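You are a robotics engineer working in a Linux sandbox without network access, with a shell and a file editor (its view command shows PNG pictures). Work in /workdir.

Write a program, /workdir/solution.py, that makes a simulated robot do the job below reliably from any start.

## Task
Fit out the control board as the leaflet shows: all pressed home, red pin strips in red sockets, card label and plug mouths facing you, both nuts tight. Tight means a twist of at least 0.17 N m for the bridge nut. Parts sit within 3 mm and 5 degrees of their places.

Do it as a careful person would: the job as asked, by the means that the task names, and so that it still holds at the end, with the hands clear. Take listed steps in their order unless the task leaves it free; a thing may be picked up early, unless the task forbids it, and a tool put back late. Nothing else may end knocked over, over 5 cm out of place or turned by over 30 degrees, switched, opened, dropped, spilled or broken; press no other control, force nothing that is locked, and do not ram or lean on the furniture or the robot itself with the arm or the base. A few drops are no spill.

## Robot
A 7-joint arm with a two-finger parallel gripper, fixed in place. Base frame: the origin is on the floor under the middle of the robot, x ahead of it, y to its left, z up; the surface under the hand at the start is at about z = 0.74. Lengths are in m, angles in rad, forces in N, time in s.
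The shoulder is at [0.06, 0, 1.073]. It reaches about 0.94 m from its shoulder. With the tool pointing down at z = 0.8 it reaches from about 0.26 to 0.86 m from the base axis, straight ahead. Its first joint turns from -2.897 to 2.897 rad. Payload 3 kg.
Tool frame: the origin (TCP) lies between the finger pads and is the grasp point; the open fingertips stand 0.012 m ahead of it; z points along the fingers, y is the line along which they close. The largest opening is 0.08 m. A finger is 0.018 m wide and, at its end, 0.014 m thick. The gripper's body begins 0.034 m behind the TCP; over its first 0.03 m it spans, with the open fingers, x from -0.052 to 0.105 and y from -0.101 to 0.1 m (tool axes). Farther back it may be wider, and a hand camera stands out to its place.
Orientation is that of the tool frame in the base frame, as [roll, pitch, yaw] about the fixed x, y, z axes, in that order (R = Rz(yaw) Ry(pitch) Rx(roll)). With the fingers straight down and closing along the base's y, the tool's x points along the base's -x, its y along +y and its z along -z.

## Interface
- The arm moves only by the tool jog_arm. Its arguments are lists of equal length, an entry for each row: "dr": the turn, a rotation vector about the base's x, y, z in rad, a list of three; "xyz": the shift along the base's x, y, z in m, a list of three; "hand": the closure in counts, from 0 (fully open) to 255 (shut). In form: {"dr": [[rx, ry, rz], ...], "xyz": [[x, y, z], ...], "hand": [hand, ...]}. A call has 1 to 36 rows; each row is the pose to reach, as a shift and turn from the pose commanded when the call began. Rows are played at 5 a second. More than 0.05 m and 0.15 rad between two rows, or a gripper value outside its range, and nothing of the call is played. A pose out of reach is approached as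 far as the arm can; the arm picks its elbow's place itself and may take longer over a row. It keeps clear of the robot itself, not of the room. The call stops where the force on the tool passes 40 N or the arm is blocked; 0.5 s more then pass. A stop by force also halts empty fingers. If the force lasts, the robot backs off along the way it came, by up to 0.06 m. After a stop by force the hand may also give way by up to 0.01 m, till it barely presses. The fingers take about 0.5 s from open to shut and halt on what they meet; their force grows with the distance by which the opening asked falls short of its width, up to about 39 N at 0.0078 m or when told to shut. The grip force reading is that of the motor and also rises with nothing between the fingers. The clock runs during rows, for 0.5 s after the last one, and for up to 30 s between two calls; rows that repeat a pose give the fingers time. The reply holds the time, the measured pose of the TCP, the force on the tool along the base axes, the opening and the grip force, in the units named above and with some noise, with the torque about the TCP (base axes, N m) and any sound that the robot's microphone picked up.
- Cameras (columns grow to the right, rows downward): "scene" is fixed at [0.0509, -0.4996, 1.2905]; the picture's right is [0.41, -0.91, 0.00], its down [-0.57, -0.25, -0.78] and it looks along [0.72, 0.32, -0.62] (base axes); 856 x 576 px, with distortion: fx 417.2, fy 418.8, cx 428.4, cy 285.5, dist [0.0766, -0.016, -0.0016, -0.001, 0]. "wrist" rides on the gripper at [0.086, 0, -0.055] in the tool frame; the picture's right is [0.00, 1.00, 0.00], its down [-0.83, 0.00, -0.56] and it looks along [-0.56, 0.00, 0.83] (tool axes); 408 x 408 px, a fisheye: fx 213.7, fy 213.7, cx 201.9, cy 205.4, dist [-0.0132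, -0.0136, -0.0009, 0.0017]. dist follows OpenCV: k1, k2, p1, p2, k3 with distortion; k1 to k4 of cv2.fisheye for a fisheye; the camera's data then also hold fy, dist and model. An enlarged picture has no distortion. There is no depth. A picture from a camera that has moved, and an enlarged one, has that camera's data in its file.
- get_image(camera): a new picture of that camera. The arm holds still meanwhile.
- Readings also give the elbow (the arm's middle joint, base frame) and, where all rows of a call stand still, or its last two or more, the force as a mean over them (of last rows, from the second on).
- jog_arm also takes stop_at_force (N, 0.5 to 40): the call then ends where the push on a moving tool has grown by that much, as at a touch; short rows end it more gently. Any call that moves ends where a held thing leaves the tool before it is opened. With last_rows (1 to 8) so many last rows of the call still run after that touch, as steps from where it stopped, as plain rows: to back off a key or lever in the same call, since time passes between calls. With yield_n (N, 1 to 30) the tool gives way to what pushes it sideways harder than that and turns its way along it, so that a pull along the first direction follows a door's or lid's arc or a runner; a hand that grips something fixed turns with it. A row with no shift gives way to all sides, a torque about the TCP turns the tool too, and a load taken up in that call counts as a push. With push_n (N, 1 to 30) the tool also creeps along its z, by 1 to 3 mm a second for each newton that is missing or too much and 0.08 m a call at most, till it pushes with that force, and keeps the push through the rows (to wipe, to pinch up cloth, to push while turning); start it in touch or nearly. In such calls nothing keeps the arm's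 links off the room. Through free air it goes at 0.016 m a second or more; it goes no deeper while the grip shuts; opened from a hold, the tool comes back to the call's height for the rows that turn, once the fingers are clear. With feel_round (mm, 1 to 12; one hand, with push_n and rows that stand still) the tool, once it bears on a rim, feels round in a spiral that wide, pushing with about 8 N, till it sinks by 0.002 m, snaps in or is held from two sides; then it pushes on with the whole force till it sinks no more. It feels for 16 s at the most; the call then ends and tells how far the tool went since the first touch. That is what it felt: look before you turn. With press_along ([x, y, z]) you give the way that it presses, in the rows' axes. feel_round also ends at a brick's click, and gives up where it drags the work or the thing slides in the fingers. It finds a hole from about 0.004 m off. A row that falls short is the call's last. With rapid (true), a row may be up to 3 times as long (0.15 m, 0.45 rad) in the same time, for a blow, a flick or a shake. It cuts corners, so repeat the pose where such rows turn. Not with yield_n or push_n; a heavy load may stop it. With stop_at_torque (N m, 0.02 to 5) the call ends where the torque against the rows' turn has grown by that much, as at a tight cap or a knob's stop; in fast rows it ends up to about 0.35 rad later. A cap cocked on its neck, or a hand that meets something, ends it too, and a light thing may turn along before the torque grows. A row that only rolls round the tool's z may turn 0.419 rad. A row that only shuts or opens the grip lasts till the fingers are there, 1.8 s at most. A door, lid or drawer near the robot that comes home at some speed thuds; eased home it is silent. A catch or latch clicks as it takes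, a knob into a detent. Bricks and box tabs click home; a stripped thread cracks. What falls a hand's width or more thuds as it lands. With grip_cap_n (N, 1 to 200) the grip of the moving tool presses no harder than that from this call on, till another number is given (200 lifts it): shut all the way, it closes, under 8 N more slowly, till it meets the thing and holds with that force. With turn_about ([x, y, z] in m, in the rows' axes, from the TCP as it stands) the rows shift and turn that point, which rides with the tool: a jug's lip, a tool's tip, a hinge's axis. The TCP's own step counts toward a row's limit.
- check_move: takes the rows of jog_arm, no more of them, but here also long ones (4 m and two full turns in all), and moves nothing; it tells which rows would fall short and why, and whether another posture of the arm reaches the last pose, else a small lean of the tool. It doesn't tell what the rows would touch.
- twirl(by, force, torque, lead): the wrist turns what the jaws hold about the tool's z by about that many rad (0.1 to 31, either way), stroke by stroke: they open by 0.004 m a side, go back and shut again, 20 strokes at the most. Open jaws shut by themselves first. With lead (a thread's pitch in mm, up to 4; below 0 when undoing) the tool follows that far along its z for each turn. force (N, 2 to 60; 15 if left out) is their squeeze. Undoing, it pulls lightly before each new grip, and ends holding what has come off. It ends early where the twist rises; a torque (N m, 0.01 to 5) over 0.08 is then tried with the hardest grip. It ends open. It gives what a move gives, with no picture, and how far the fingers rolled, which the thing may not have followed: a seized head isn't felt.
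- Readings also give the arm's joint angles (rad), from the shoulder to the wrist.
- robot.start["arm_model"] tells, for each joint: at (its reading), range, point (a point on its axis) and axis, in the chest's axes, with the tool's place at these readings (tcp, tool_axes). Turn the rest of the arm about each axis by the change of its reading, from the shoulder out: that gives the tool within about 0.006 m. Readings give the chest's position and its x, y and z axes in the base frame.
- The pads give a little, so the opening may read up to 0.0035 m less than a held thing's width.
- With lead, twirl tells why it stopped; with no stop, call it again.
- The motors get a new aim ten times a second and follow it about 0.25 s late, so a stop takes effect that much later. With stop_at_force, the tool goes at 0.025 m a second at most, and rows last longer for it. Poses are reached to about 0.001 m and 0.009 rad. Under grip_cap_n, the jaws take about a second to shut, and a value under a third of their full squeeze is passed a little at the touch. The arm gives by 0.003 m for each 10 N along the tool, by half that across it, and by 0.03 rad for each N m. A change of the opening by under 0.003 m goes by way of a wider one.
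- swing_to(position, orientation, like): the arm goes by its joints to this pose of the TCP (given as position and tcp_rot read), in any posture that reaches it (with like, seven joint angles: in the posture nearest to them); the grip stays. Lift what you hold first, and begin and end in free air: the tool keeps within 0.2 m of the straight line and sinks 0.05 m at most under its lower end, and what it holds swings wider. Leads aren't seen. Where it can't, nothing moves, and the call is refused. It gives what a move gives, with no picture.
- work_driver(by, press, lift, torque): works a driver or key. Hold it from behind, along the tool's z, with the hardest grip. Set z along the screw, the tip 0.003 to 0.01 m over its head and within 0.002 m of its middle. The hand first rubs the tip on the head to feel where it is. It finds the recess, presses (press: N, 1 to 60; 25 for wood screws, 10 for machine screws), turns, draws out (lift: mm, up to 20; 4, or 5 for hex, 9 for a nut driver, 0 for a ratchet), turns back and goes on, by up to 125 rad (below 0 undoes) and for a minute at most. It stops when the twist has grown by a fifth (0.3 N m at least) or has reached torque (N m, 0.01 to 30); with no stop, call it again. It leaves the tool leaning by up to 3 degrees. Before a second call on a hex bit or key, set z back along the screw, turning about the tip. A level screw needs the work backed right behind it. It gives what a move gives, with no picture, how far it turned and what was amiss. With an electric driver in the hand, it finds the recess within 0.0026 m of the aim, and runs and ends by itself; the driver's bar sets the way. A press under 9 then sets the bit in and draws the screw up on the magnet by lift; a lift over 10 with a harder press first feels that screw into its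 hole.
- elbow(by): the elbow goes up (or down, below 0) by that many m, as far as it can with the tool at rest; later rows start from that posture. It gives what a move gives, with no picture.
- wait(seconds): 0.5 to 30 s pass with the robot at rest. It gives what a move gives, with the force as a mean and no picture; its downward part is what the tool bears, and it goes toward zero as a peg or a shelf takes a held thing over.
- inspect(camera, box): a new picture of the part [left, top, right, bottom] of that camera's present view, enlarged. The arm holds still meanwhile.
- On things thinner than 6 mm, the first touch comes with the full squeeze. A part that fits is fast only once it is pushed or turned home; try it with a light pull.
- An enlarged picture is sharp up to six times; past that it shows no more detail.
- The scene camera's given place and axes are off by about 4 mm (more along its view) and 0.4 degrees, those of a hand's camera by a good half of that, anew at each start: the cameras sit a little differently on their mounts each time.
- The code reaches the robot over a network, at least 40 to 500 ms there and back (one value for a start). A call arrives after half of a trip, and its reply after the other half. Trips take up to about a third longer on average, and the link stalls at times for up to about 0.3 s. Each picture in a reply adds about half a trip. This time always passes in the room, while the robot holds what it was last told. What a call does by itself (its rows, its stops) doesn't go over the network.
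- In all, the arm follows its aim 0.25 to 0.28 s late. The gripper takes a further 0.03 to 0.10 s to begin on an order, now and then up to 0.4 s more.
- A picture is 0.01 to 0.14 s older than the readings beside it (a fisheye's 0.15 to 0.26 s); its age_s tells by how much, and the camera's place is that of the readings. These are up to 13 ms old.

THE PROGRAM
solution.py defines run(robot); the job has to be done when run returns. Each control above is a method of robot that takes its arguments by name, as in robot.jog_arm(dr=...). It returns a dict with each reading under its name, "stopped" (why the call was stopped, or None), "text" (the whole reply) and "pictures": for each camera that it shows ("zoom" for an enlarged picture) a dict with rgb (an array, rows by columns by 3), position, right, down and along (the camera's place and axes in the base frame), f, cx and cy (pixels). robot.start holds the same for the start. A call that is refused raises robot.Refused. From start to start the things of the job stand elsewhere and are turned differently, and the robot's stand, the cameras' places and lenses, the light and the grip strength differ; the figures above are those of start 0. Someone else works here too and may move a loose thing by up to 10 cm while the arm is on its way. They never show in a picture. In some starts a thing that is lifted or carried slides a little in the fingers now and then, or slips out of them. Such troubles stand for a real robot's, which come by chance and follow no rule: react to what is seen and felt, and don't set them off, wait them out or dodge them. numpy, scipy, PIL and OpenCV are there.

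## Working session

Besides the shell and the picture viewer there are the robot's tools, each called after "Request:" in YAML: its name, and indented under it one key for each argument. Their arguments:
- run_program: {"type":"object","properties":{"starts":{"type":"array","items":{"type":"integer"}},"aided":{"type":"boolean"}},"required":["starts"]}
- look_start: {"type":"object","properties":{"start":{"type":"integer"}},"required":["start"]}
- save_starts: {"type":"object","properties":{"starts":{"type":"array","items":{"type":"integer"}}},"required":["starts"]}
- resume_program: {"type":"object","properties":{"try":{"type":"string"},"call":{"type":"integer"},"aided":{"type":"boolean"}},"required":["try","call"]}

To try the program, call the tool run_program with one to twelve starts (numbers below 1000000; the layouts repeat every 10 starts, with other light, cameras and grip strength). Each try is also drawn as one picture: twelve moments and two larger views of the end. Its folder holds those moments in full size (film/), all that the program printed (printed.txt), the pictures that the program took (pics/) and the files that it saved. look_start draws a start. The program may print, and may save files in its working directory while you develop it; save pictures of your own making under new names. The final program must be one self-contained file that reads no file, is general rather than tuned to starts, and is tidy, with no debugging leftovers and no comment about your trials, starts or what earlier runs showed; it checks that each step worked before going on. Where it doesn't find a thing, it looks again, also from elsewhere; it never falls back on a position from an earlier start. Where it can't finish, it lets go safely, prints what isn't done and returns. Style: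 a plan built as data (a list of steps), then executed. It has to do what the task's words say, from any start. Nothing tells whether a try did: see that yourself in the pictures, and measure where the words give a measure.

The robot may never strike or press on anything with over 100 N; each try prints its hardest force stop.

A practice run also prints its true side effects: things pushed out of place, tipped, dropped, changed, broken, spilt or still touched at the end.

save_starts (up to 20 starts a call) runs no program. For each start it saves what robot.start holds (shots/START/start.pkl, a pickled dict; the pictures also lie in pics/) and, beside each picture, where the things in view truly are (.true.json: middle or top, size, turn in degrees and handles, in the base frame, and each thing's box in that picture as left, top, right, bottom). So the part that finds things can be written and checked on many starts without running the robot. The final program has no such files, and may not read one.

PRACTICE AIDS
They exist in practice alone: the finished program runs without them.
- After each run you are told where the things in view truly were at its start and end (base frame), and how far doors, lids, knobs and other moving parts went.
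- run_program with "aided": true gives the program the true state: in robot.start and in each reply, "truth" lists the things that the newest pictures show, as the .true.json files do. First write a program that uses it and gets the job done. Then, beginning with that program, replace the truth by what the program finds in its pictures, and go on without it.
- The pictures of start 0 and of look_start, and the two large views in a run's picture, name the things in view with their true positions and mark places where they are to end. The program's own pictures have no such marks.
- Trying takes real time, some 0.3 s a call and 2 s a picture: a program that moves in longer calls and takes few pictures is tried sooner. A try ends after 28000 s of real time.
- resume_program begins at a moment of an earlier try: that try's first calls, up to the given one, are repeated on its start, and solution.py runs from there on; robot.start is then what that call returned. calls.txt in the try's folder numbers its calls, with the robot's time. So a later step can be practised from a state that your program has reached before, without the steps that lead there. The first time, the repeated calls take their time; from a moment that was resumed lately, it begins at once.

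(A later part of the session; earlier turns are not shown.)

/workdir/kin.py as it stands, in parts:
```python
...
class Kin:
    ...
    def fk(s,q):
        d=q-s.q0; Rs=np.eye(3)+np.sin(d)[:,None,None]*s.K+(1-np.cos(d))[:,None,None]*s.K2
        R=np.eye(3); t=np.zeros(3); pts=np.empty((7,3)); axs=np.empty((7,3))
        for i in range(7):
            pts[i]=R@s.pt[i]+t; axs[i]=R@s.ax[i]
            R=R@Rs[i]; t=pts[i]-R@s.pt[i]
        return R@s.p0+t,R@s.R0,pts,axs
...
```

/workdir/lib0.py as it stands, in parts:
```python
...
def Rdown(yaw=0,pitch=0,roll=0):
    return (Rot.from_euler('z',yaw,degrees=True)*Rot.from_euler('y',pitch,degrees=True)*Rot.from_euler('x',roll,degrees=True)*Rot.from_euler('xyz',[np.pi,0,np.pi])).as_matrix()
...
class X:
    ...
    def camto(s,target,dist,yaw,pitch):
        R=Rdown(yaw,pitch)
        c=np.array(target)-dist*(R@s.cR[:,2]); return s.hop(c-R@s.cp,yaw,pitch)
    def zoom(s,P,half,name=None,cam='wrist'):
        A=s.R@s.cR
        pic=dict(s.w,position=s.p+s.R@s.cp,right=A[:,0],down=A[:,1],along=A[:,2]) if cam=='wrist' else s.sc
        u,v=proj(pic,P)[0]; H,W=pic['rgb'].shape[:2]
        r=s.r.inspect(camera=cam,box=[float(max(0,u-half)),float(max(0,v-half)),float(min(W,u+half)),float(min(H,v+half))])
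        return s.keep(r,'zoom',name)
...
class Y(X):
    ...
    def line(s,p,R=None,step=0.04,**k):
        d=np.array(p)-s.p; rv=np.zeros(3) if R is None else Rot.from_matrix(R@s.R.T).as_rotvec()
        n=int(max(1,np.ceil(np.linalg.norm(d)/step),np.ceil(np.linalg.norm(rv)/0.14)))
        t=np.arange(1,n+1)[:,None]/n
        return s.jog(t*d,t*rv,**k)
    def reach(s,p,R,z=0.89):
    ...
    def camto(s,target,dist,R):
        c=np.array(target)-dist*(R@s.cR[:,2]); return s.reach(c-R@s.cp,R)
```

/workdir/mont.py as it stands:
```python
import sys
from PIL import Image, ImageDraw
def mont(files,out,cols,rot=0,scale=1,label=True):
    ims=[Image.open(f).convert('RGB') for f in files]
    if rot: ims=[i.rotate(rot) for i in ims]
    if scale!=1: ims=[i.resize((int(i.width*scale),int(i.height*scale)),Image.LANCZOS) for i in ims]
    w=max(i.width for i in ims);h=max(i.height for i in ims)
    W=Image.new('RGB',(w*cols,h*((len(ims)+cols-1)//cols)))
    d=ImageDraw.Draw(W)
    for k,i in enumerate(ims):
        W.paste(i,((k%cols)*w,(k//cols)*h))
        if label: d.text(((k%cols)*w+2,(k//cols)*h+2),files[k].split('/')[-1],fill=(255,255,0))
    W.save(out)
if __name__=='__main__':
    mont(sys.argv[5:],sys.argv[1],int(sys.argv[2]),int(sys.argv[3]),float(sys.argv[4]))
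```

Request:
run_program:
  starts: [0,4]
  aided: true

```text
start 0: the program ran to its end; ended at 79 s after 51 calls; force stops 0; side effects: none; picture: runs/006_start0/film.png
truly, at the start (base frame, m): control board middle [0.656, 0.012, 0.77], turned -86.0 degrees; fan bridge middle [0.581, 0.283, 0.761], turned -90.0 degrees; blue stepper driver middle [0.41, 0.199, 0.751], turned -41.0 degrees; blue stepper driver middle [0.881, 0.336, 0.751], turned 78.0 degrees; blue stepper driver middle [0.473, 0.019, 0.751], turned 152.0 degrees; blue stepper driver middle [0.634, 0.207, 0.755], turned 162.0 degrees; gold stepper driver middle [0.433, 0.237, 0.751], turned 89.0 degrees; gold stepper driver middle [0.865, 0.287, 0.751], turned -120.0 degrees; red fuse middle [0.48, -0.031, 0.742], turned 152.0 degrees; blue fuse middle [0.734, -0.468, 0.742], turned -102.0 degrees; yellow fuse middle [0.723, -0.147, 0.742], turned 52.0 degrees; terminal plug middle [0.549, -0.486, 0.751], turned 134.0 degrees; terminal plug middle [0.851, -0.255, 0.751], turned 130.0 degrees; terminal plug middle [0.556, -0.205, 0.755], turned 89.0 degrees; plug-in relay middle [0.441, -0.206, 0.755], turned 69.0 degrees; radio module middle [0.523, 0.099, 0.748], turned -159.0 degrees
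truly, at the end (base frame, m): control board middle [0.656, 0.012, 0.77], turned -86.0 degrees; fan bridge middle [0.581, 0.283, 0.761], turned -90.0 degrees; blue stepper driver middle [0.41, 0.199, 0.751], turned -41.0 degrees; blue stepper driver middle [0.881, 0.336, 0.751], turned 78.0 degrees; blue stepper driver middle [0.473, 0.019, 0.751], turned 152.0 degrees; blue stepper driver middle [0.634, 0.207, 0.755], turned 162.0 degrees; gold stepper driver middle [0.433, 0.237, 0.751], turned 89.0 degrees; gold stepper driver middle [0.865, 0.287, 0.751], turned -120.0 degrees; red fuse middle [0.48, -0.031, 0.742], turned 152.0 degrees; blue fuse middle [0.734, -0.468, 0.742], turned -102.0 degrees; yellow fuse middle [0.723, -0.147, 0.742], turned 52.0 degrees; terminal plug middle [0.549, -0.486, 0.751], turned 134.0 degrees; terminal plug middle [0.851, -0.255, 0.751], turned 130.0 degrees; terminal plug middle [0.556, -0.205, 0.755], turned 89.0 degrees; plug-in relay middle [0.441, -0.206, 0.755], turned 69.0 degrees; radio module middle [0.523, 0.099, 0.748], turned -159.0 degrees
swing 0.0 [-0.42  0.87 -0.02  1.19 -0.22  1.63 -0.39] [ 0.02 -0.   -0.03  0.    0.02 -0.   -0.01] 3.3 None
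card 0 [0.6211, -0.317, 0.8357] [-0.405, 0.946, -0.049, 1.197, -0.206, 1.543, -0.384] 5.4
swing 0.0 [-0.62  0.31  0.06  2.26  0.56  0.32 -1.07] [-0.04  0.    0.03  0.   -0.02 -0.    0.01] 2.7 None
card 1 [0.552, -0.3172, 0.8309] [-0.705, 0.456, 0.166, 2.236, 0.625, 0.197, -1.166] 12.6
swing 0.0 [-0.68  0.57  0.03  1.72  0.29  1.09 -2.39] [-0. -0.  0.  0. -0. -0. -0.] 2.7 None
card 2 [0.5822, -0.3471, 0.8292] [-0.684, 0.672, 0.037, 1.714, 0.304, 0.993, -2.421] 19.0
swing 0.0 [-0.48  0.6  -0.01  1.65 -0.13  1.13 -3.56] [-0.03 -0.    0.03  0.   -0.02 -0.    0.01] 2.5 None
card 3 [0.6124, -0.3177, 0.831] [-0.511, 0.7, 0.023, 1.648, -0.157, 1.028, -3.536] 25.7
swing 0.0 [-0.49  1.   -0.03  0.97 -0.25  1.71 -0.47] [ 0.02  0.   -0.04  0.    0.03 -0.   -0.01] 5.1 None
usb 0 [0.6193, -0.3758, 0.8405] [-0.471, 1.066, -0.065, 0.97, -0.225, 1.634, -0.471] 34.7
swing 0.0 [-0.71  0.38  0.06  2.14  0.52  0.39 -1.12] [-0.02 -0.    0.02  0.   -0.02 -0.    0.01] 2.9 None
usb 1 [0.5516, -0.3759, 0.834] [-0.768, 0.511, 0.131, 2.114, 0.559, 0.283, -1.183] 41.2
swing 0.0 [-0.75  0.68  0.03  1.53  0.26  1.19 -2.43] [-0.01 -0.    0.01  0.   -0.01 -0.    0.01] 2.7 None
usb 2 [0.5817, -0.4057, 0.8351] [-0.759, 0.766, 0.044, 1.525, 0.255, 1.096, -2.438] 47.4
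swing 0.0001 [-0.69  0.7   0.17  1.49 -0.26  1.2  -3.57] [-0.02  0.    0.03 -0.   -0.02  0.    0.01] 2.5 None
usb 3 [0.6111, -0.3749, 0.8337] [-0.709, 0.787, 0.183, 1.496, -0.302, 1.112, -3.533] 54.1
swing 0.0 [-0.36  0.45 -0.01  1.91 -0.21  1.35 -0.27] [ 0.01  0.   -0.01 -0.    0.01  0.   -0.  ] 5.5 None
nut 0 [0.5169, -0.2216, 0.8211] [-0.353, 0.574, -0.028, 1.909, -0.206, 1.225, -0.257] 63.3
swing 0.0001 [-0.44  0.01  0.    2.69  0.88  0.19 -1.28] [-0.04 -0.    0.04  0.    0.    0.   -0.  ] 2.6 None
nut 1 [0.448, -0.2216, 0.8146] [-0.538, 0.281, 0.155, 2.534, 1.496, 0.091, -1.876] 70.2
swing 0.0 [-0.63  0.21  0.02  2.28  0.36  0.89 -2.45] [ 0.04  0.   -0.04 -0.    0.01  0.01 -0.01] 2.6 None
nut 2 [0.4788, -0.2523, 0.8156] [-0.602, 0.384, -0.003, 2.267, 0.433, 0.742, -2.534] 76.5
swing 0.0 [-0.42  0.25 -0.01  2.21 -0.13  0.92 -3.48] [-0.03  0.    0.04 -0.01 -0.01  0.01  0.01] 2.4 None
nut 3 [0.5073, -0.2219, 0.8154] [-0.457, 0.412, 0.023, 2.21, -0.171, 0.77, -3.437] 82.8
swing 0.0 [-0.38  0.73 -0.01  1.31 -0.15  1.51 -0.35] [ 0.02  0.   -0.02 -0.    0.01  0.   -0.01] 5.2 None

start 4: the program crashed; ended at 50 s after 31 calls; force stops 0; side effects: none; picture: runs/006_start4/film.png
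truly, at the start (base frame, m): control board middle [0.684, 0.05, 0.77], turned -90.0 degrees; fan bridge middle [0.546, 0.304, 0.76], turned -87.0 degrees; blue stepper driver middle [0.735, 0.231, 0.755], turned 53.0 degrees; blue stepper driver middle [0.867, 0.355, 0.751], turned 33.0 degrees; blue stepper driver middle [0.82, 0.323, 0.751], turned -42.0 degrees; blue stepper driver middle [0.703, 0.535, 0.751], turned 61.0 degrees; gold stepper driver middle [0.536, 0.11, 0.751], turned 139.0 degrees; gold stepper driver middle [0.687, 0.296, 0.755], turned -143.0 degrees; red fuse middle [0.731, -0.09, 0.742], turned 96.0 degrees; blue fuse middle [0.505, 0.011, 0.742], turned -122.0 degrees; yellow fuse middle [0.546, -0.055, 0.742], turned -34.0 degrees; terminal plug middle [0.438, -0.015, 0.751], turned 130.0 degrees; terminal plug middle [0.617, -0.143, 0.75], turned -92.0 degrees; terminal plug middle [0.678, -0.144, 0.755], turned -120.0 degrees; plug-in relay middle [0.648, -0.409, 0.748], turned -178.0 degrees; radio module middle [0.478, -0.39, 0.748], turned -71.0 degrees
truly, at the end (base frame, m): control board middle [0.684, 0.05, 0.77], turned -90.0 degrees; fan bridge middle [0.546, 0.304, 0.76], turned -87.0 degrees; blue stepper driver middle [0.735, 0.231, 0.755], turned 53.0 degrees; blue stepper driver middle [0.867, 0.355, 0.751], turned 33.0 degrees; blue stepper driver middle [0.82, 0.323, 0.751], turned -42.0 degrees; gold stepper driver middle [0.536, 0.11, 0.751], turned 139.0 degrees; gold stepper driver middle [0.687, 0.296, 0.755], turned -143.0 degrees; red fuse middle [0.731, -0.09, 0.742], turned 96.0 degrees; blue fuse middle [0.505, 0.011, 0.742], turned -122.0 degrees; yellow fuse middle [0.546, -0.055, 0.742], turned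 -34.0 degrees; terminal plug middle [0.438, -0.015, 0.751], turned 130.0 degrees; terminal plug middle [0.617, -0.143, 0.75], turned -92.0 degrees; terminal plug middle [0.678, -0.144, 0.755], turned -120.0 degrees; plug-in relay middle [0.648, -0.409, 0.748], turned -178.0 degrees; radio module middle [0.478, -0.39, 0.748], turned -71.0 degrees; memory card middle [0.582, -0.267, 0.76], turned -90.0 degrees
0.] 3.1 None
swing 0.0 [-0.51 -0.32 -0.    2.34 -0.    1.12  1.06] [ 0.01  0.   -0.   -0.   -0.01 -0.    0.  ] 3.5 None
swing 0.0 [-0.51 -0.32 -0.    2.34 -0.    1.12 -2.08] [ 0.04  0.   -0.04 -0.   -0.01  0.    0.01] 5.6 None
swing 0.0002 [-0.2  -0.34 -0.29  2.34 -0.11  1.13 -3.57] [ 0.01 -0.   -0.01  0.   -0.01 -0.    0.01] 3.3 None
swing 0.0 [-0.51 -0.32 -0.    2.34 -0.    1.12 -1.3 ] [ 0.05 -0.   -0.05  0.   -0.02  0.    0.02] 4.4 None
swing 0.0 [-0.51 -0.32 -0.    2.34 -0.    1.12  0.27] [-0.01 -0.    0.01  0.    0.   -0.   -0.  ] 3.5 None
swing 0.0 [-0.57 -0.3  -0.    2.19 -0.    1.25 -0.57] [-0.   -0.    0.    0.    0.   -0.01 -0.  ] 2.5 None
swing 0.0 [-0.57 -0.3  -0.    2.19 -0.    1.25 -2.14] [ 0.02  0.   -0.01  0.   -0.   -0.    0.01] 3.5 None
swing 0.0 [-0.82  0.03  0.    1.87  0.53  1.84  0.74] [ 0.08  0.   -0.08 -0.    0.    0.    0.  ] 5.2 None
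swing 0.0 [-0.79 -0.01  0.    1.9   0.48  1.77 -2.39] [ 0.09 -0.   -0.09  0.   -0.   -0.   -0.  ] 5.6 None
clock: 48.0
position: [0.4498, -0.2501, 1.1505]
tcp_rot: [3.14, 0.695, -1.569]
ft_force: [-0.1, 0.4, 0.1]
mean force: [-0.04, 0.02, 0.08]
moment: [-0.02, 0.02, 0.01]
opening: 0.02
gripper_force: 0.1
joint angles: [-0.7, -0.014, -0.089, 1.897, 0.475, 1.77, -2.389]
elbow: [0.1157, -0.0552, 1.3902]
joints allow a turn about the tool's z of: [4.363, -1.222]
chest position: [0.0, -0.0, 1.073]
chest axes: [[1.0, 0.0, 0.0], [0.0, 1.0, 0.0], [0.0, 0.0, 1.0]]
Traceback (most recent call last):
  File "solution.py", line 150, in run
    else: x.camto(p,d,Rdown(yaw,pitch))
          ~~~~~~~^^^^^^^^^^^^^^^^^^^^^^
  File "solution.py", line 126, in camto
    c=np.array(target)-dist*(R@s.cR[:,2]); return s.reach(c-R@s.cp,R)
                                                  ~~~~~~~^^^^^^^^^^^^
  File "solution.py", line 122, in reach
    s.last=s.r.swing_to(position=h.tolist(),orientation=Rot.from_matrix(R).as_euler('xyz').tolist(),like=q.tolist())
           ~~~~~~~~~~~~^^^^^^^^^^^^^^^^^^^^^^^^^^^^^^^^^^^^^^^^^^^^^^^^^^^^^^^^^^^^^^^^^^^^^^^^^^^^^^^^^^^^^^^^^^^^^
Refused: it found no way there; nothing moved
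```

```bash
cd /workdir; ls runs; for d in $(ls -d runs/* | tail -2); do cat $d/printed.txt | cut -c1-200; done
```

```text
002_start0
003_start0
004_start0
005_start0
006_start0
006_start4
swing 0.0 [-0.42  0.87 -0.02  1.19 -0.22  1.63 -0.39] [ 0.02 -0.   -0.03  0.    0.02 -0.   -0.01] 3.3 None
card 0 [0.6211, -0.317, 0.8357] [-0.405, 0.946, -0.049, 1.197, -0.206, 1.543, -0.384] 5.4
swing 0.0 [-0.62  0.31  0.06  2.26  0.56  0.32 -1.07] [-0.04  0.    0.03  0.   -0.02 -0.    0.01] 2.7 None
card 1 [0.552, -0.3172, 0.8309] [-0.705, 0.456, 0.166, 2.236, 0.625, 0.197, -1.166] 12.6
swing 0.0 [-0.68  0.57  0.03  1.72  0.29  1.09 -2.39] [-0. -0.  0.  0. -0. -0. -0.] 2.7 None
card 2 [0.5822, -0.3471, 0.8292] [-0.684, 0.672, 0.037, 1.714, 0.304, 0.993, -2.421] 19.0
swing 0.0 [-0.48  0.6  -0.01  1.65 -0.13  1.13 -3.56] [-0.03 -0.    0.03  0.   -0.02 -0.    0.01] 2.5 None
card 3 [0.6124, -0.3177, 0.831] [-0.511, 0.7, 0.023, 1.648, -0.157, 1.028, -3.536] 25.7
swing 0.0 [-0.49  1.   -0.03  0.97 -0.25  1.71 -0.47] [ 0.02  0.   -0.04  0.    0.03 -0.   -0.01] 5.1 None
usb 0 [0.6193, -0.3758, 0.8405] [-0.471, 1.066, -0.065, 0.97, -0.225, 1.634, -0.471] 34.7
swing 0.0 [-0.71  0.38  0.06  2.14  0.52  0.39 -1.12] [-0.02 -0.    0.02  0.   -0.02 -0.    0.01] 2.9 None
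usb 1 [0.5516, -0.3759, 0.834] [-0.768, 0.511, 0.131, 2.114, 0.559, 0.283, -1.183] 41.2
swing 0.0 [-0.75  0.68  0.03  1.53  0.26  1.19 -2.43] [-0.01 -0.    0.01  0.   -0.01 -0.    0.01] 2.7 None
usb 2 [0.5817, -0.4057, 0.8351] [-0.759, 0.766, 0.044, 1.525, 0.255, 1.096, -2.438] 47.4
swing 0.0001 [-0.69  0.7   0.17  1.49 -0.26  1.2  -3.57] [-0.02  0.    0.03 -0.   -0.02  0.    0.01] 2.5 None
usb 3 [0.6111, -0.3749, 0.8337] [-0.709, 0.787, 0.183, 1.496, -0.302, 1.112, -3.533] 54.1
swing 0.0 [-0.36  0.45 -0.01  1.91 -0.21  1.35 -0.27] [ 0.01  0.   -0.01 -0.    0.01  0.   -0.  ] 5.5 None
nut 0 [0.5169, -0.2216, 0.8211] [-0.353, 0.574, -0.028, 1.909, -0.206, 1.225, -0.257] 63.3
swing 0.0001 [-0.44  0.01  0.    2.69  0.88  0.19 -1.28] [-0.04 -0.    0.04  0.    0.    0.   -0.  ] 2.6 None
nut 1 [0.448, -0.2216, 0.8146] [-0.538, 0.281, 0.155, 2.534, 1.496, 0.091, -1.876] 70.2
swing 0.0 [-0.63  0.21  0.02  2.28  0.36  0.89 -2.45] [ 0.04  0.   -0.04 -0.    0.01  0.01 -0.01] 2.6 None
nut 2 [0.4788, -0.2523, 0.8156] [-0.602, 0.384, -0.003, 2.267, 0.433, 0.742, -2.534] 76.5
swing 0.0 [-0.42  0.25 -0.01  2.21 -0.13  0.92 -3.48] [-0.03  0.    0.04 -0.01 -0.01  0.01  0.01] 2.4 None
nut 3 [0.5073, -0.2219, 0.8154] [-0.457, 0.412, 0.023, 2.21, -0.171, 0.77, -3.437] 82.8
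swing 0.0 [-0.38  0.73 -0.01  1.31 -0.15  1.51 -0.35] [ 0.02  0.   -0.02 -0.    0.01  0.   -0.01] 5.2 None
swing 0.0 [-0.51 -0.32 -0.    2.34 -0.    1.12 -0.51] [ 0.  0. -0.  0.  0. -0. -0.] 3.1 None
swing 0.0 [-0.51 -0.32 -0.    2.34 -0.    1.12  1.06] [ 0.01  0.   -0.   -0.   -0.01 -0.    0.  ] 3.5 None
swing 0.0 [-0.51 -0.32 -0.    2.34 -0.    1.12 -2.08] [ 0.04  0.   -0.04 -0.   -0.01  0.    0.01] 5.6 None
swing 0.0002 [-0.2  -0.34 -0.29  2.34 -0.11  1.13 -3.57] [ 0.01 -0.   -0.01  0.   -0.01 -0.    0.01] 3.3 None
swing 0.0 [-0.51 -0.32 -0.    2.34 -0.    1.12 -1.3 ] [ 0.05 -0.   -0.05  0.   -0.02  0.    0.02] 4.4 None
swing 0.0 [-0.51 -0.32 -0.    2.34 -0.    1.12  0.27] [-0.01 -0.    0.01  0.    0.   -0.   -0.  ] 3.5 None
swing 0.0 [-0.57 -0.3  -0.    2.19 -0.    1.25 -0.57] [-0.   -0.    0.    0.    0.   -0.01 -0.  ] 2.5 None
swing 0.0 [-0.57 -0.3  -0.    2.19 -0.    1.25 -2.14] [ 0.02  0.   -0.01  0.   -0.   -0.    0.01] 3.5 None
swing 0.0 [-0.82  0.03  0.    1.87  0.53  1.84  0.74] [ 0.08  0.   -0.08 -0.    0.    0.    0.  ] 5.2 None
swing 0.0 [-0.79 -0.01  0.    1.9   0.48  1.77 -2.39] [ 0.09 -0.   -0.09  0.   -0.   -0.   -0.  ] 5.6 None
clock: 48.0
position: [0.4498, -0.2501, 1.1505]
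tcp_rot: [3.14, 0.695, -1.569]
ft_force: [-0.1, 0.4, 0.1]
mean force: [-0.04, 0.02, 0.08]
moment: [-0.02, 0.02, 0.01]
opening: 0.02
gripper_force: 0.1
joint angles: [-0.7, -0.014, -0.089, 1.897, 0.475, 1.77, -2.389]
elbow: [0.1157, -0.0552, 1.3902]
joints allow a turn about the tool's z of: [4.363, -1.222]
chest position: [0.0, -0.0, 1.073]
chest axes: [[1.0, 0.0, 0.0], [0.0, 1.0, 0.0], [0.0, 0.0, 1.0]]
Traceback (most recent call last):
  File "solution.py", line 150, in run
    else: x.camto(p,d,Rdown(yaw,pitch))
          ~~~~~~~^^^^^^^^^^^^^^^^^^^^^^
  File "solution.py", line 126, in camto
    c=np.array(target)-dist*(R@s.cR[:,2]); return s.reach(c-R@s.cp,R)
                                                  ~~~~~~~^^^^^^^^^^^^
  File "solution.py", line 122, in reach
    s.last=s.r.swing_to(position=h.tolist(),orientation=Rot.from_matrix(R).as_euler('xyz').tolist(),like=q.tolist())
           ~~~~~~~~~~~~^^^^^^^^^^^^^^^^^^^^^^^^^^^^^^^^^^^^^^^^^^^^^^^^^^^^^^^^^^^^^^^^^^^^^^^^^^^^^^^^^^^^^^^^^^^^^
Refused: it found no way there; nothing moved
```

```bash
cd /workdir; ls -l --time-style=full-iso runs/006_start0/{card0,tray,film}.png runs/006_start4/{hand0,open,film}.png; d=runs/006_start0; python3 mont.py /tmp/b.png 4 180 0.9 $d/card?.png $d/usb?.png $d/nut?.png; d=runs/006_start4; python3 - <<'EOF'
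from PIL import Image
d='/workdir/runs/006_start4/'
for n in ['hand%d'%k for k in range(6)]+['fing%d'%k for k in range(4)]:
    Image.open(d+n+'.png').crop((128,0,728,575)).save('/tmp/'+n+'.png')
EOF
python3 mont.py /tmp/c.png 3 0 0.9 /tmp/hand?.png; python3 mont.py /tmp/d.png 4 0 0.8 /tmp/fing?.png $d/closed.png $d/closedz.png $d/halfz.png $d/open.png
```

```text
-rw-r--r-- 1 agent agent  144091 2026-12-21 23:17:18.521325828 +0000 runs/006_start0/card0.png
-rw-r--r-- 1 agent agent 1454967 1970-01-01 00:00:00.000000000 +0000 runs/006_start0/film.png
-rw-r--r-- 1 agent agent  177805 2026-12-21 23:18:44.569328794 +0000 runs/006_start0/tray.png
-rw-r--r-- 1 agent agent 1172286 1970-01-01 00:00:00.000000000 +0000 runs/006_start4/film.png
-rw-r--r-- 1 agent agent  626515 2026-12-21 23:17:17.009325776 +0000 runs/006_start4/hand0.png
-rw-r--r-- 1 agent agent  191603 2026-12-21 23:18:24.549328104 +0000 runs/006_start4/open.png
```

View /tmp/b.png

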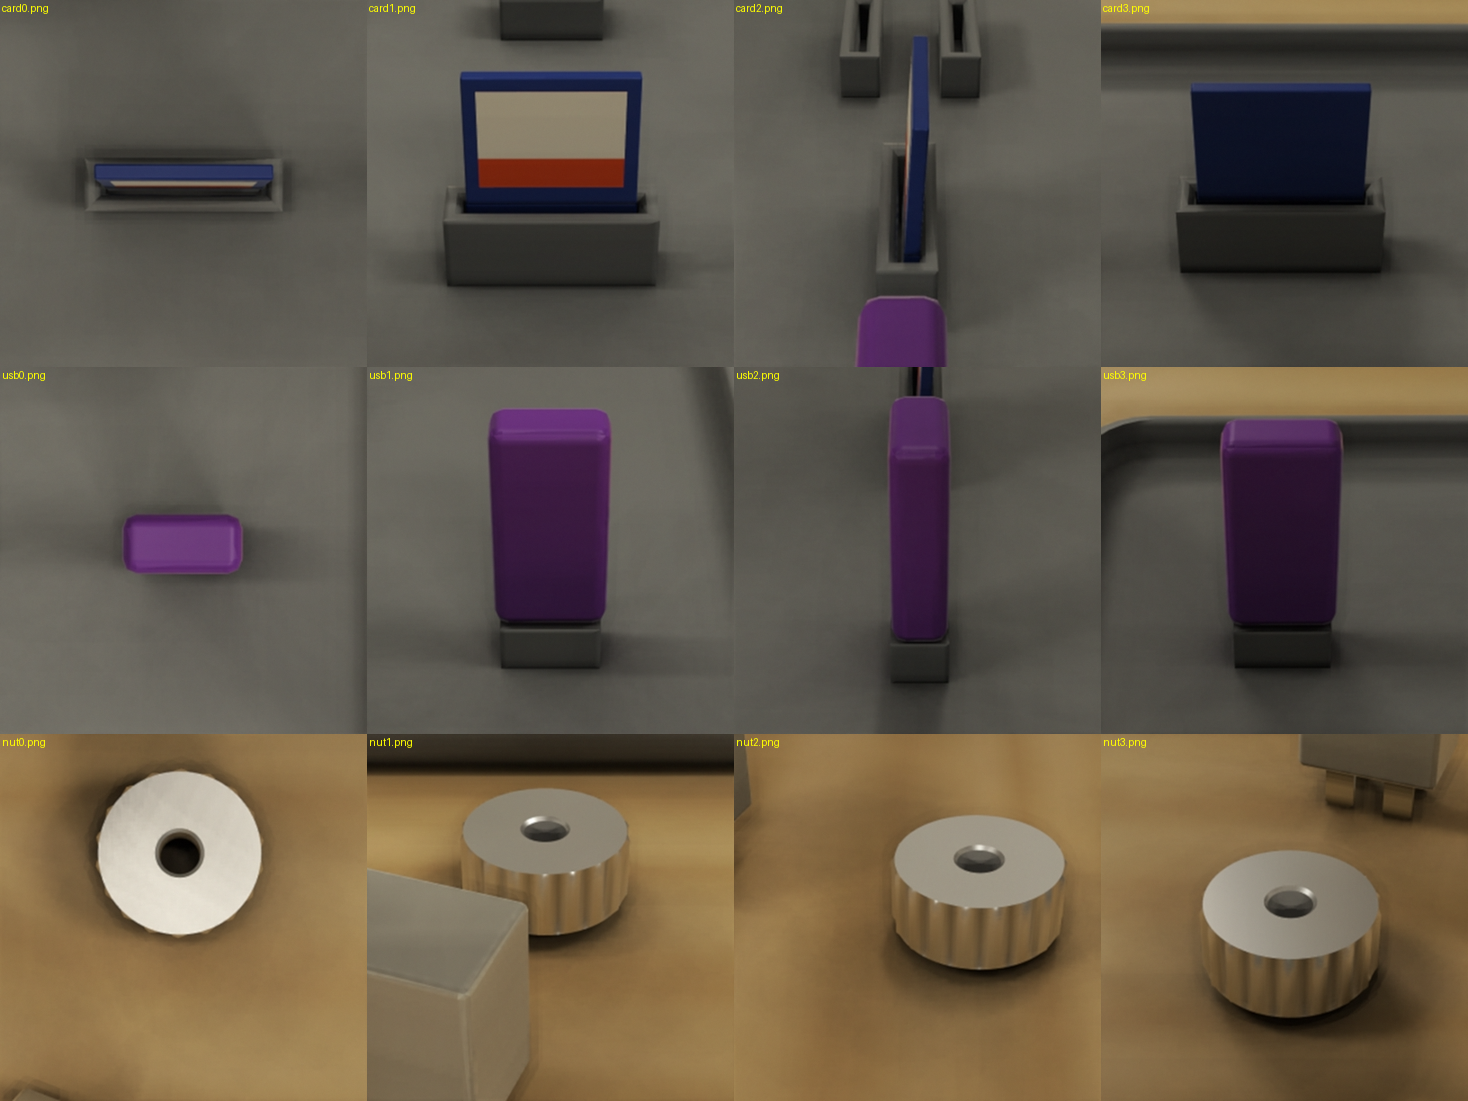

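View /tmp/c.png

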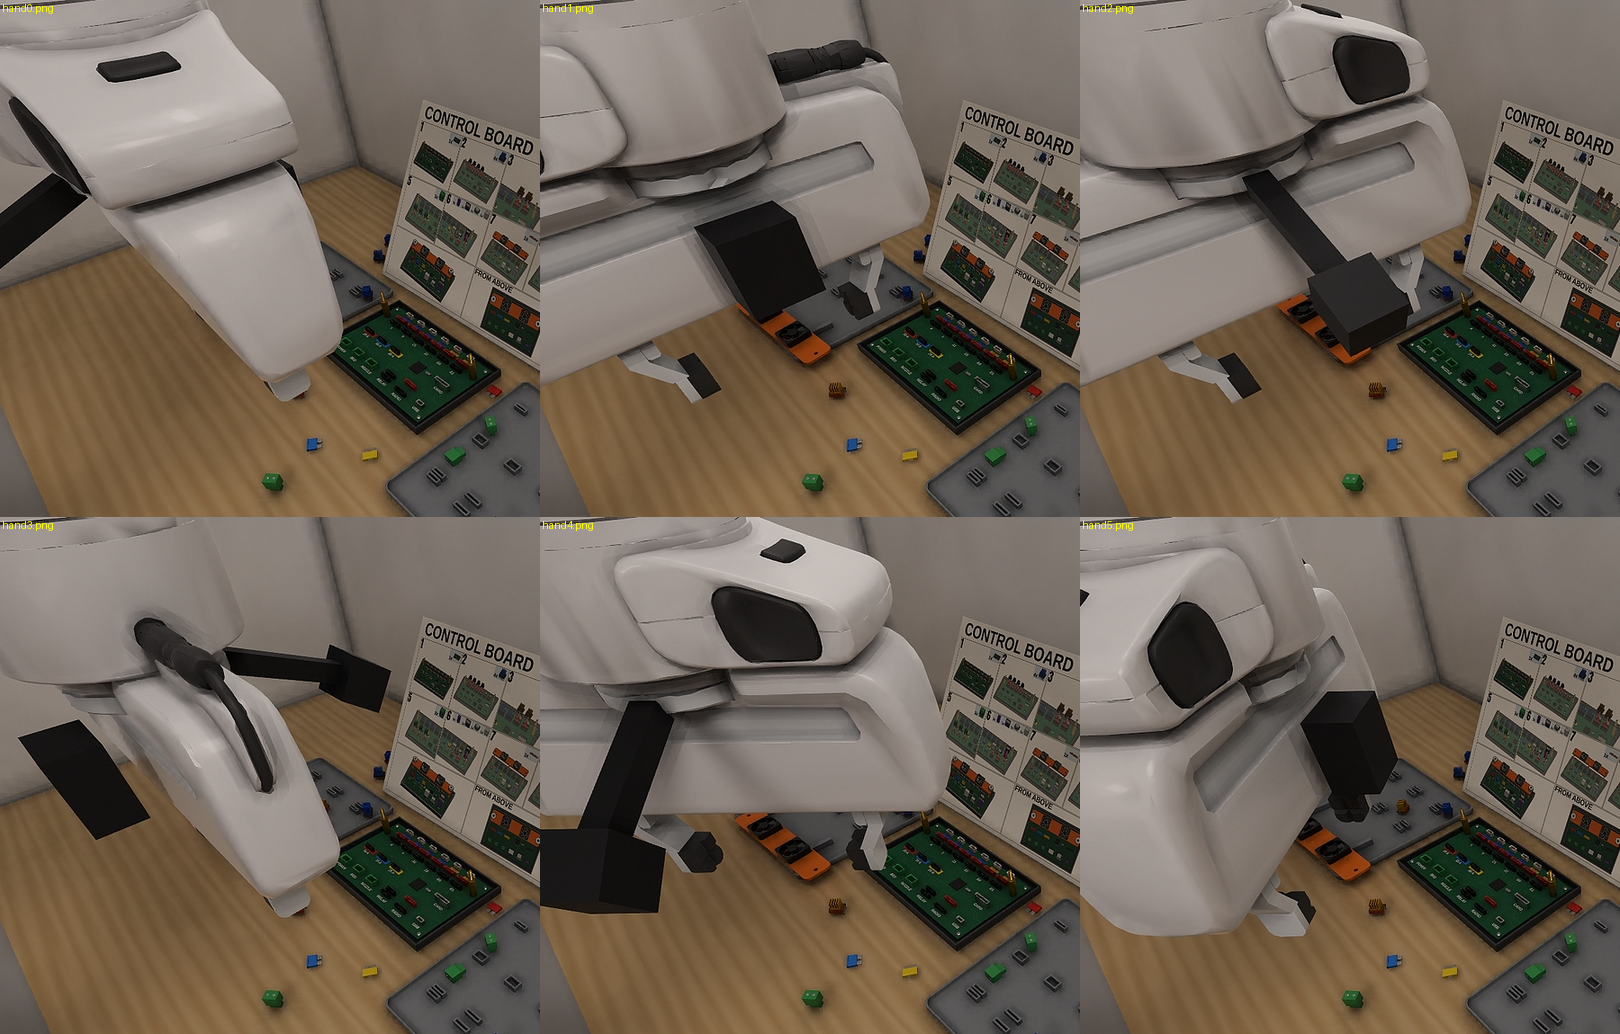

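View /tmp/d.png

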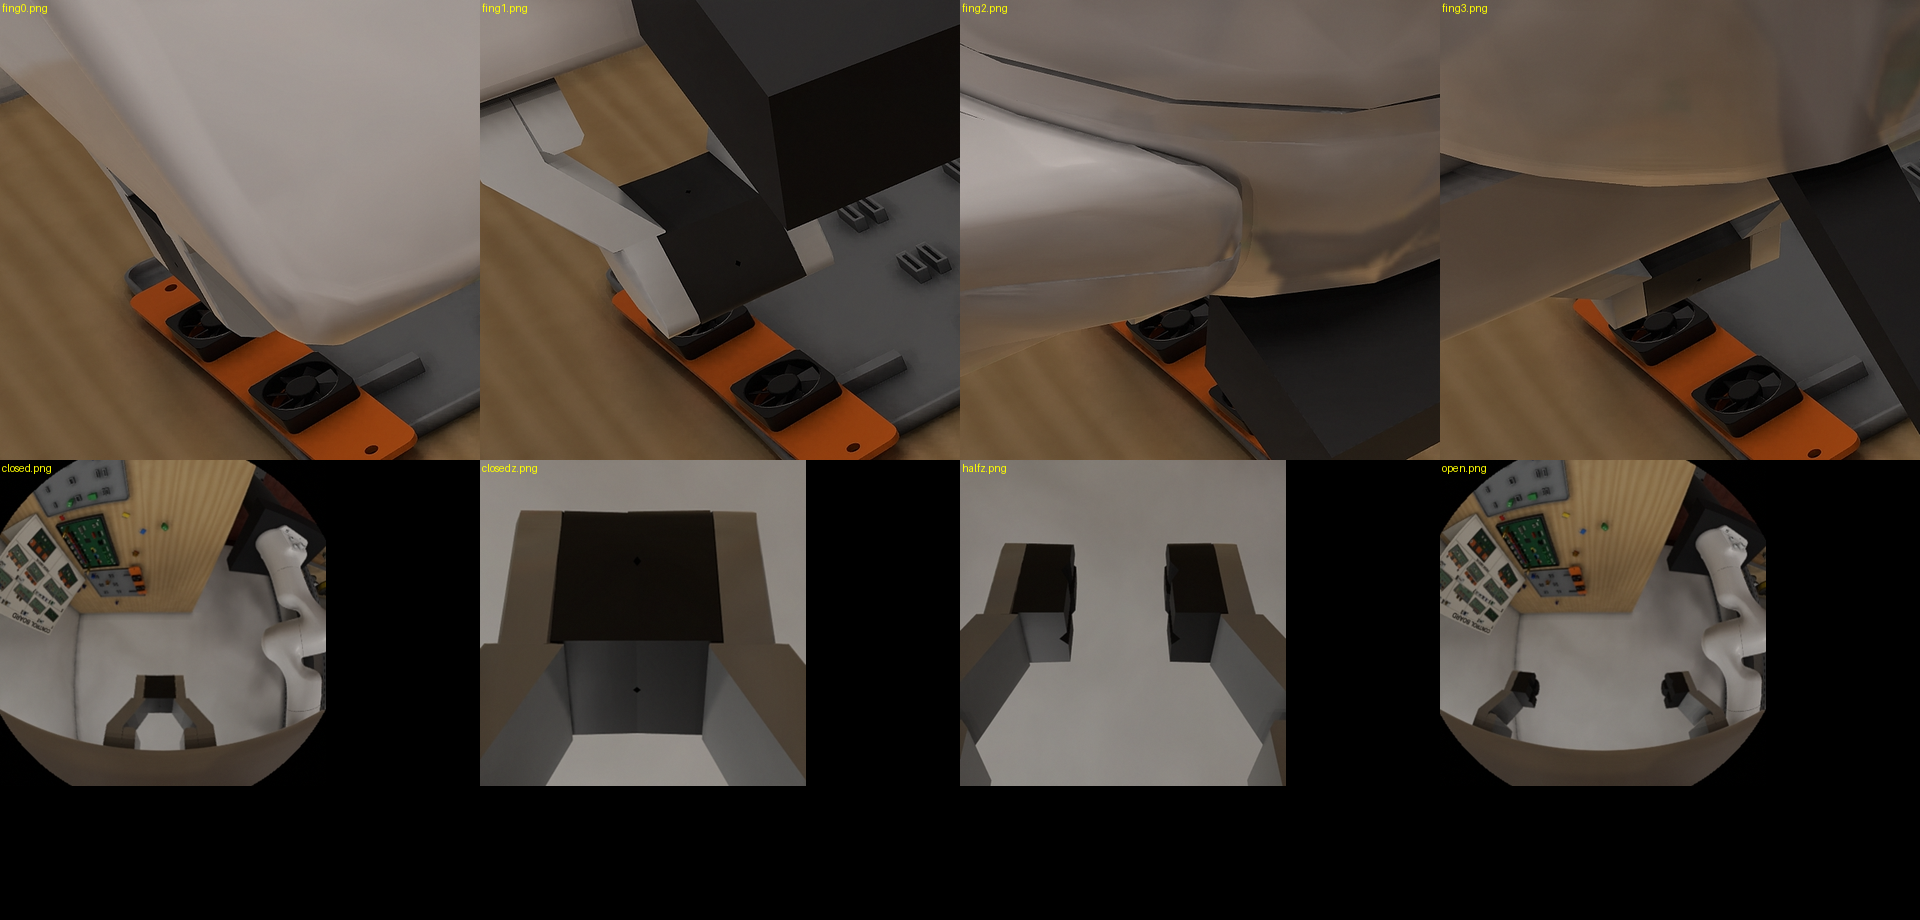

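```bash
cd /workdir
python3 - <<'EOF'
s=open('/workdir/lib0.py').read()
s=s.replace("""        s.last=s.r.swing_to(position=h.tolist(),orientation=Rot.from_matrix(R).as_euler('xyz').tolist(),like=q.tolist())
        print('swing',round(e,4),np.round(q,2),np.round(np.array(s.last['joint angles'])-q,2),round(s.last['clock']-t,1),s.last['stopped'])
""","""        s.swq(q,h,R)
        if e>0.001 or s.last['stopped']: print('swing',round(e,4),np.round(q,2),s.last['stopped'])
""")
s+='''    def swq(s,q,h=None,R=None,depth=0):
        if h is None: h,R=s.K.fk(q)[:2]
        try: s.last=s.r.swing_to(position=h.tolist(),orientation=Rot.from_matrix(R).as_euler('xyz').tolist(),like=q.tolist())
        except s.r.Refused:
            if depth>2: raise
            print('split'); s.swq((q+np.array(s.last['joint angles']))/2,depth=depth+1); s.swq(q,h,R,depth+1)
'''
open('/workdir/lib0.py','w').write(s)
EOF
cat kin.py lib0.py > solution.py; cat >> solution.py <<'EOF'
def run(robot):
    x=Y(robot)
    if abs(x.sc['position'][1]-0.6496)<0.01:
        x.hand=255
        for pitch,roll in [(0,0),(15,0),(20,0),(25,0),(30,0),(40,0),(-30,0),(-45,0),(-50,0),(-55,0),(-60,0),(-65,0),(-70,0),(-80,0),(-90,0),(0,20),(0,30),(0,-30),(0,45)]:
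            R=Rdown(-90+(0 if pitch>=0 else 0),pitch,roll)
            p=[0.45,0.5,0.83]
            x.reach(p,R,z=0.83) if pitch in(0,-30) and roll==0 else x.line(p,R)
            x.line([p[0],p[1],0.74],stop_at_force=2,step=0.01)
            f=np.array(x.last['ft_force']);m=np.array(x.last['moment'])
            print(pitch,roll,np.round(x.p,4),f,m,x.last['joint angles'])
            x.line(p)
        return
    B=np.array([0.656,0.012,0.75]); k=0
    for yaw,pitch,dx,dy,d in [(0,34,0,0,0.25),(0,0,-0.01,0,0.22),(90,30,-0.02,0,0.25),(90,0,-0.02,0,0.22),(180,30,-0.03,0,0.25),(-90,30,-0.02,0,0.25),(-90,0,-0.02,0,0.22),(0,-15,0,0,0.26)]:
        x.camto(B+[dx,dy,0],d,Rdown(yaw,pitch))
        x.zoom(B,125,f'Ball{k}')
        for i,y in enumerate([0.085,0.0,-0.085]):
            for j,xx in enumerate([-0.035,0.035]):
                x.zoom(B+[xx-0.07*y,y,0],40,f'B{k}{i}{j}')
        k+=1
    for n,c in (('TR',[0.66,-0.27,0.745]),('TL',[0.66,0.29,0.745])):
        c=np.array(c)
        for k,(yaw,pitch) in enumerate([(0,25),(-90 if n=='TL' else 90,10)]):
            x.camto(c,0.28,Rdown(yaw,pitch))
            x.zoom(c,125,f'{n}all{k}')
            for i,y in enumerate([0.08,0,-0.08]):
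                for j,xx in enumerate([-0.08,0,0.08]):
                    x.zoom(c+[xx,y,0],40,f'{n}{k}{i}{j}')
EOF
```

```text
(no output)
```

Request:
run_program:
  starts: [0,2]

```text
start 0: the program ran to its end; ended at 95 s after 115 calls; force stops 0; side effects: none; picture: runs/007_start0/film.png
truly, at the start (base frame, m): control board middle [0.656, 0.012, 0.77], turned -86.0 degrees; fan bridge middle [0.581, 0.283, 0.761], turned -90.0 degrees; blue stepper driver middle [0.41, 0.199, 0.751], turned -41.0 degrees; blue stepper driver middle [0.881, 0.336, 0.751], turned 78.0 degrees; blue stepper driver middle [0.473, 0.019, 0.751], turned 152.0 degrees; blue stepper driver middle [0.634, 0.207, 0.755], turned 162.0 degrees; gold stepper driver middle [0.433, 0.237, 0.751], turned 89.0 degrees; gold stepper driver middle [0.865, 0.287, 0.751], turned -120.0 degrees; red fuse middle [0.48, -0.031, 0.742], turned 152.0 degrees; blue fuse middle [0.734, -0.468, 0.742], turned -102.0 degrees; yellow fuse middle [0.723, -0.147, 0.742], turned 52.0 degrees; terminal plug middle [0.549, -0.486, 0.751], turned 134.0 degrees; terminal plug middle [0.851, -0.255, 0.751], turned 130.0 degrees; terminal plug middle [0.556, -0.205, 0.755], turned 89.0 degrees; plug-in relay middle [0.441, -0.206, 0.755], turned 69.0 degrees; radio module middle [0.523, 0.099, 0.748], turned -159.0 degrees
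truly, at the end (base frame, m): control board middle [0.656, 0.012, 0.77], turned -86.0 degrees; fan bridge middle [0.581, 0.283, 0.761], turned -90.0 degrees; blue stepper driver middle [0.41, 0.199, 0.751], turned -41.0 degrees; blue stepper driver middle [0.881, 0.336, 0.751], turned 78.0 degrees; blue stepper driver middle [0.473, 0.019, 0.751], turned 152.0 degrees; blue stepper driver middle [0.634, 0.207, 0.755], turned 162.0 degrees; gold stepper driver middle [0.433, 0.237, 0.751], turned 89.0 degrees; gold stepper driver middle [0.865, 0.287, 0.751], turned -120.0 degrees; red fuse middle [0.48, -0.031, 0.742], turned 152.0 degrees; blue fuse middle [0.734, -0.468, 0.742], turned -102.0 degrees; yellow fuse middle [0.723, -0.147, 0.742], turned 52.0 degrees; terminal plug middle [0.549, -0.486, 0.751], turned 134.0 degrees; terminal plug middle [0.851, -0.255, 0.751], turned 130.0 degrees; terminal plug middle [0.556, -0.205, 0.755], turned 89.0 degrees; plug-in relay middle [0.441, -0.206, 0.755], turned 69.0 degrees; radio module middle [0.523, 0.099, 0.748], turned -159.0 degrees

start 2: the program ran to its end; ended at 124 s after 57 calls; force stops 0; side effects: none; picture: runs/007_start2/film.png
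truly, at the start (base frame, m): control board middle [0.648, 0.103, 0.77], turned -95.0 degrees; fan bridge middle [0.5, 0.123, 0.747], turned 84.0 degrees; blue stepper driver middle [0.736, 0.571, 0.751], turned 19.0 degrees; blue stepper driver middle [0.634, 0.527, 0.751], turned 41.0 degrees; blue stepper driver middle [0.736, 0.528, 0.747], turned 179.0 degrees; blue stepper driver middle [0.754, 0.358, 0.755], turned -133.0 degrees; gold stepper driver middle [0.473, 0.296, 0.751], turned 103.0 degrees; gold stepper driver middle [0.667, 0.432, 0.755], turned 131.0 degrees; red fuse middle [0.401, -0.138, 0.742], turned 145.0 degrees; blue fuse middle [0.771, -0.029, 0.742], turned -139.0 degrees; yellow fuse middle [0.553, -0.283, 0.746], turned 146.0 degrees; terminal plug middle [0.674, -0.127, 0.755], turned 44.0 degrees; terminal plug middle [0.82, -0.204, 0.751], turned 180.0 degrees; terminal plug middle [0.776, 0.038, 0.751], turned 35.0 degrees; plug-in relay middle [0.638, -0.38, 0.755], turned -113.0 degrees; radio module middle [0.543, -0.145, 0.752], turned 117.0 degrees
truly, at the end (base frame, m): control board middle [0.648, 0.103, 0.77], turned -95.0 degrees; fan bridge middle [0.5, 0.123, 0.747], turned 84.0 degrees; blue stepper driver middle [0.736, 0.571, 0.751], turned 19.0 degrees; blue stepper driver middle [0.634, 0.527, 0.751], turned 41.0 degrees; blue stepper driver middle [0.736, 0.528, 0.747], turned 179.0 degrees; blue stepper driver middle [0.754, 0.358, 0.755], turned -133.0 degrees; gold stepper driver middle [0.473, 0.296, 0.751], turned 103.0 degrees; gold stepper driver middle [0.667, 0.432, 0.755], turned 131.0 degrees; red fuse middle [0.401, -0.138, 0.742], turned 145.0 degrees; blue fuse middle [0.771, -0.029, 0.742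], turned -139.0 degrees; yellow fuse middle [0.553, -0.283, 0.746], turned 146.0 degrees; terminal plug middle [0.674, -0.127, 0.755], turned 44.0 degrees; terminal plug middle [0.82, -0.204, 0.751], turned 180.0 degrees; terminal plug middle [0.776, 0.038, 0.751], turned 35.0 degrees; plug-in relay middle [0.638, -0.38, 0.755], turned -113.0 degrees; memory stick middle [0.581, -0.275, 0.764], turned -90.0 degrees
; the commanded pose now lies on the row's line, as far along as the tool got
-30 0 [0.4501 0.4998 0.7552] [-0.3 -0.6  0.7] [0.01 0.01 0.  ] [0.902, 0.979, 0.113, 1.363, -0.391, 1.285, -3.52]
STOP stopped in row 8: the force on the tool changed by as much as was asked; the commanded pose now lies on the row's line, as far along as the tool got
-45 0 [0.4508 0.5003 0.7723] [-0.3  0.   1.3] [ 0.06 -0.04 -0.01] [0.977, 1.169, 0.096, 0.993, -0.45, 1.693, -3.555]
STOP stopped in row 7: the force on the tool changed by as much as was asked; the commanded pose now lies on the row's line, as far along as the tool got
-50 0 [0.4509 0.5004 0.7821] [-0.5 -0.2  0.4] [ 0.06 -0.01 -0.04] [1.009, 1.272, 0.084, 0.799, -0.48, 1.859, -3.59]
-55 0 [0.45   0.4988 0.7968] [ 0.6 -0.2  0.1] [0.01 0.04 0.  ] [1.004, 1.494, 0.284, 0.396, -0.737, 2.126, -3.66]
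-60 0 [0.4489 0.498  0.8034] [ 0.7 -0.5  0.6] [-0.01 -0.01 -0.03] [0.97, 1.454, 0.372, 0.471, -0.81, 2.129, -3.625]
-65 0 [0.4482 0.4977 0.8097] [ 0.2  0.6 -0.1] [ 0.    0.03 -0.04] [0.977, 1.45, 0.367, 0.463, -0.813, 2.147, -3.63]
-70 0 [0.4493 0.4971 0.8133] [ 0.5  0.8 -0.8] [ 0.   -0.05 -0.01] [0.983, 1.457, 0.361, 0.442, -0.819, 2.159, -3.648]
-80 0 [0.4494 0.497  0.8048] [ 0.  -0.9 -0.1] [ 0.    0.01 -0.02] [0.99, 1.477, 0.353, 0.426, -0.815, 2.149, -3.643]
-90 0 [0.4485 0.4984 0.8114] [-0.5  0.9  0. ] [ 0.    0.   -0.04] [0.984, 1.443, 0.344, 0.469, -0.798, 2.142, -3.632]
STOP stopped in row 9: the force on the tool changed by as much as was asked; the commanded pose now lies on the row's line, as far along as the tool got
0 20 [0.4487 0.5004 0.7561] [-0.5 -0.5  1.1] [0.   0.02 0.  ] [0.478, 0.81, 0.464, 1.878, -1.236, 0.609, -2.859]
STOP stopped in row 9: the force on the tool changed by as much as was asked; the commanded pose now lies on the row's line, as far along as the tool got
0 30 [0.4499 0.5001 0.7572] [ 0.7 -1.6  0.9] [ 0.    0.   -0.01] [0.576, 0.782, 0.389, 1.892, -1.456, 0.648, -2.616]
STOP stopped in row 7: the force on the tool changed by as much as was asked; the commanded pose now lies on the row's line, as far along as the tool got
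0 -30 [0.4492 0.5003 0.7686] [0.8 0.2 0.2] [0. 0. 0.] [0.136, 1.19, 0.897, 1.477, -0.492, 1.196, -3.651]
STOP stopped in row 6: the force on the tool changed by as much as was asked; the commanded pose now lies on the row's line, as far along as the tool got
0 45 [0.4509 0.5007 0.7815] [-0.1  0.6 -0.1] [-0.03  0.06  0.03] [0.517, 0.771, 0.532, 1.944, -1.766, 0.911, -2.374]
```

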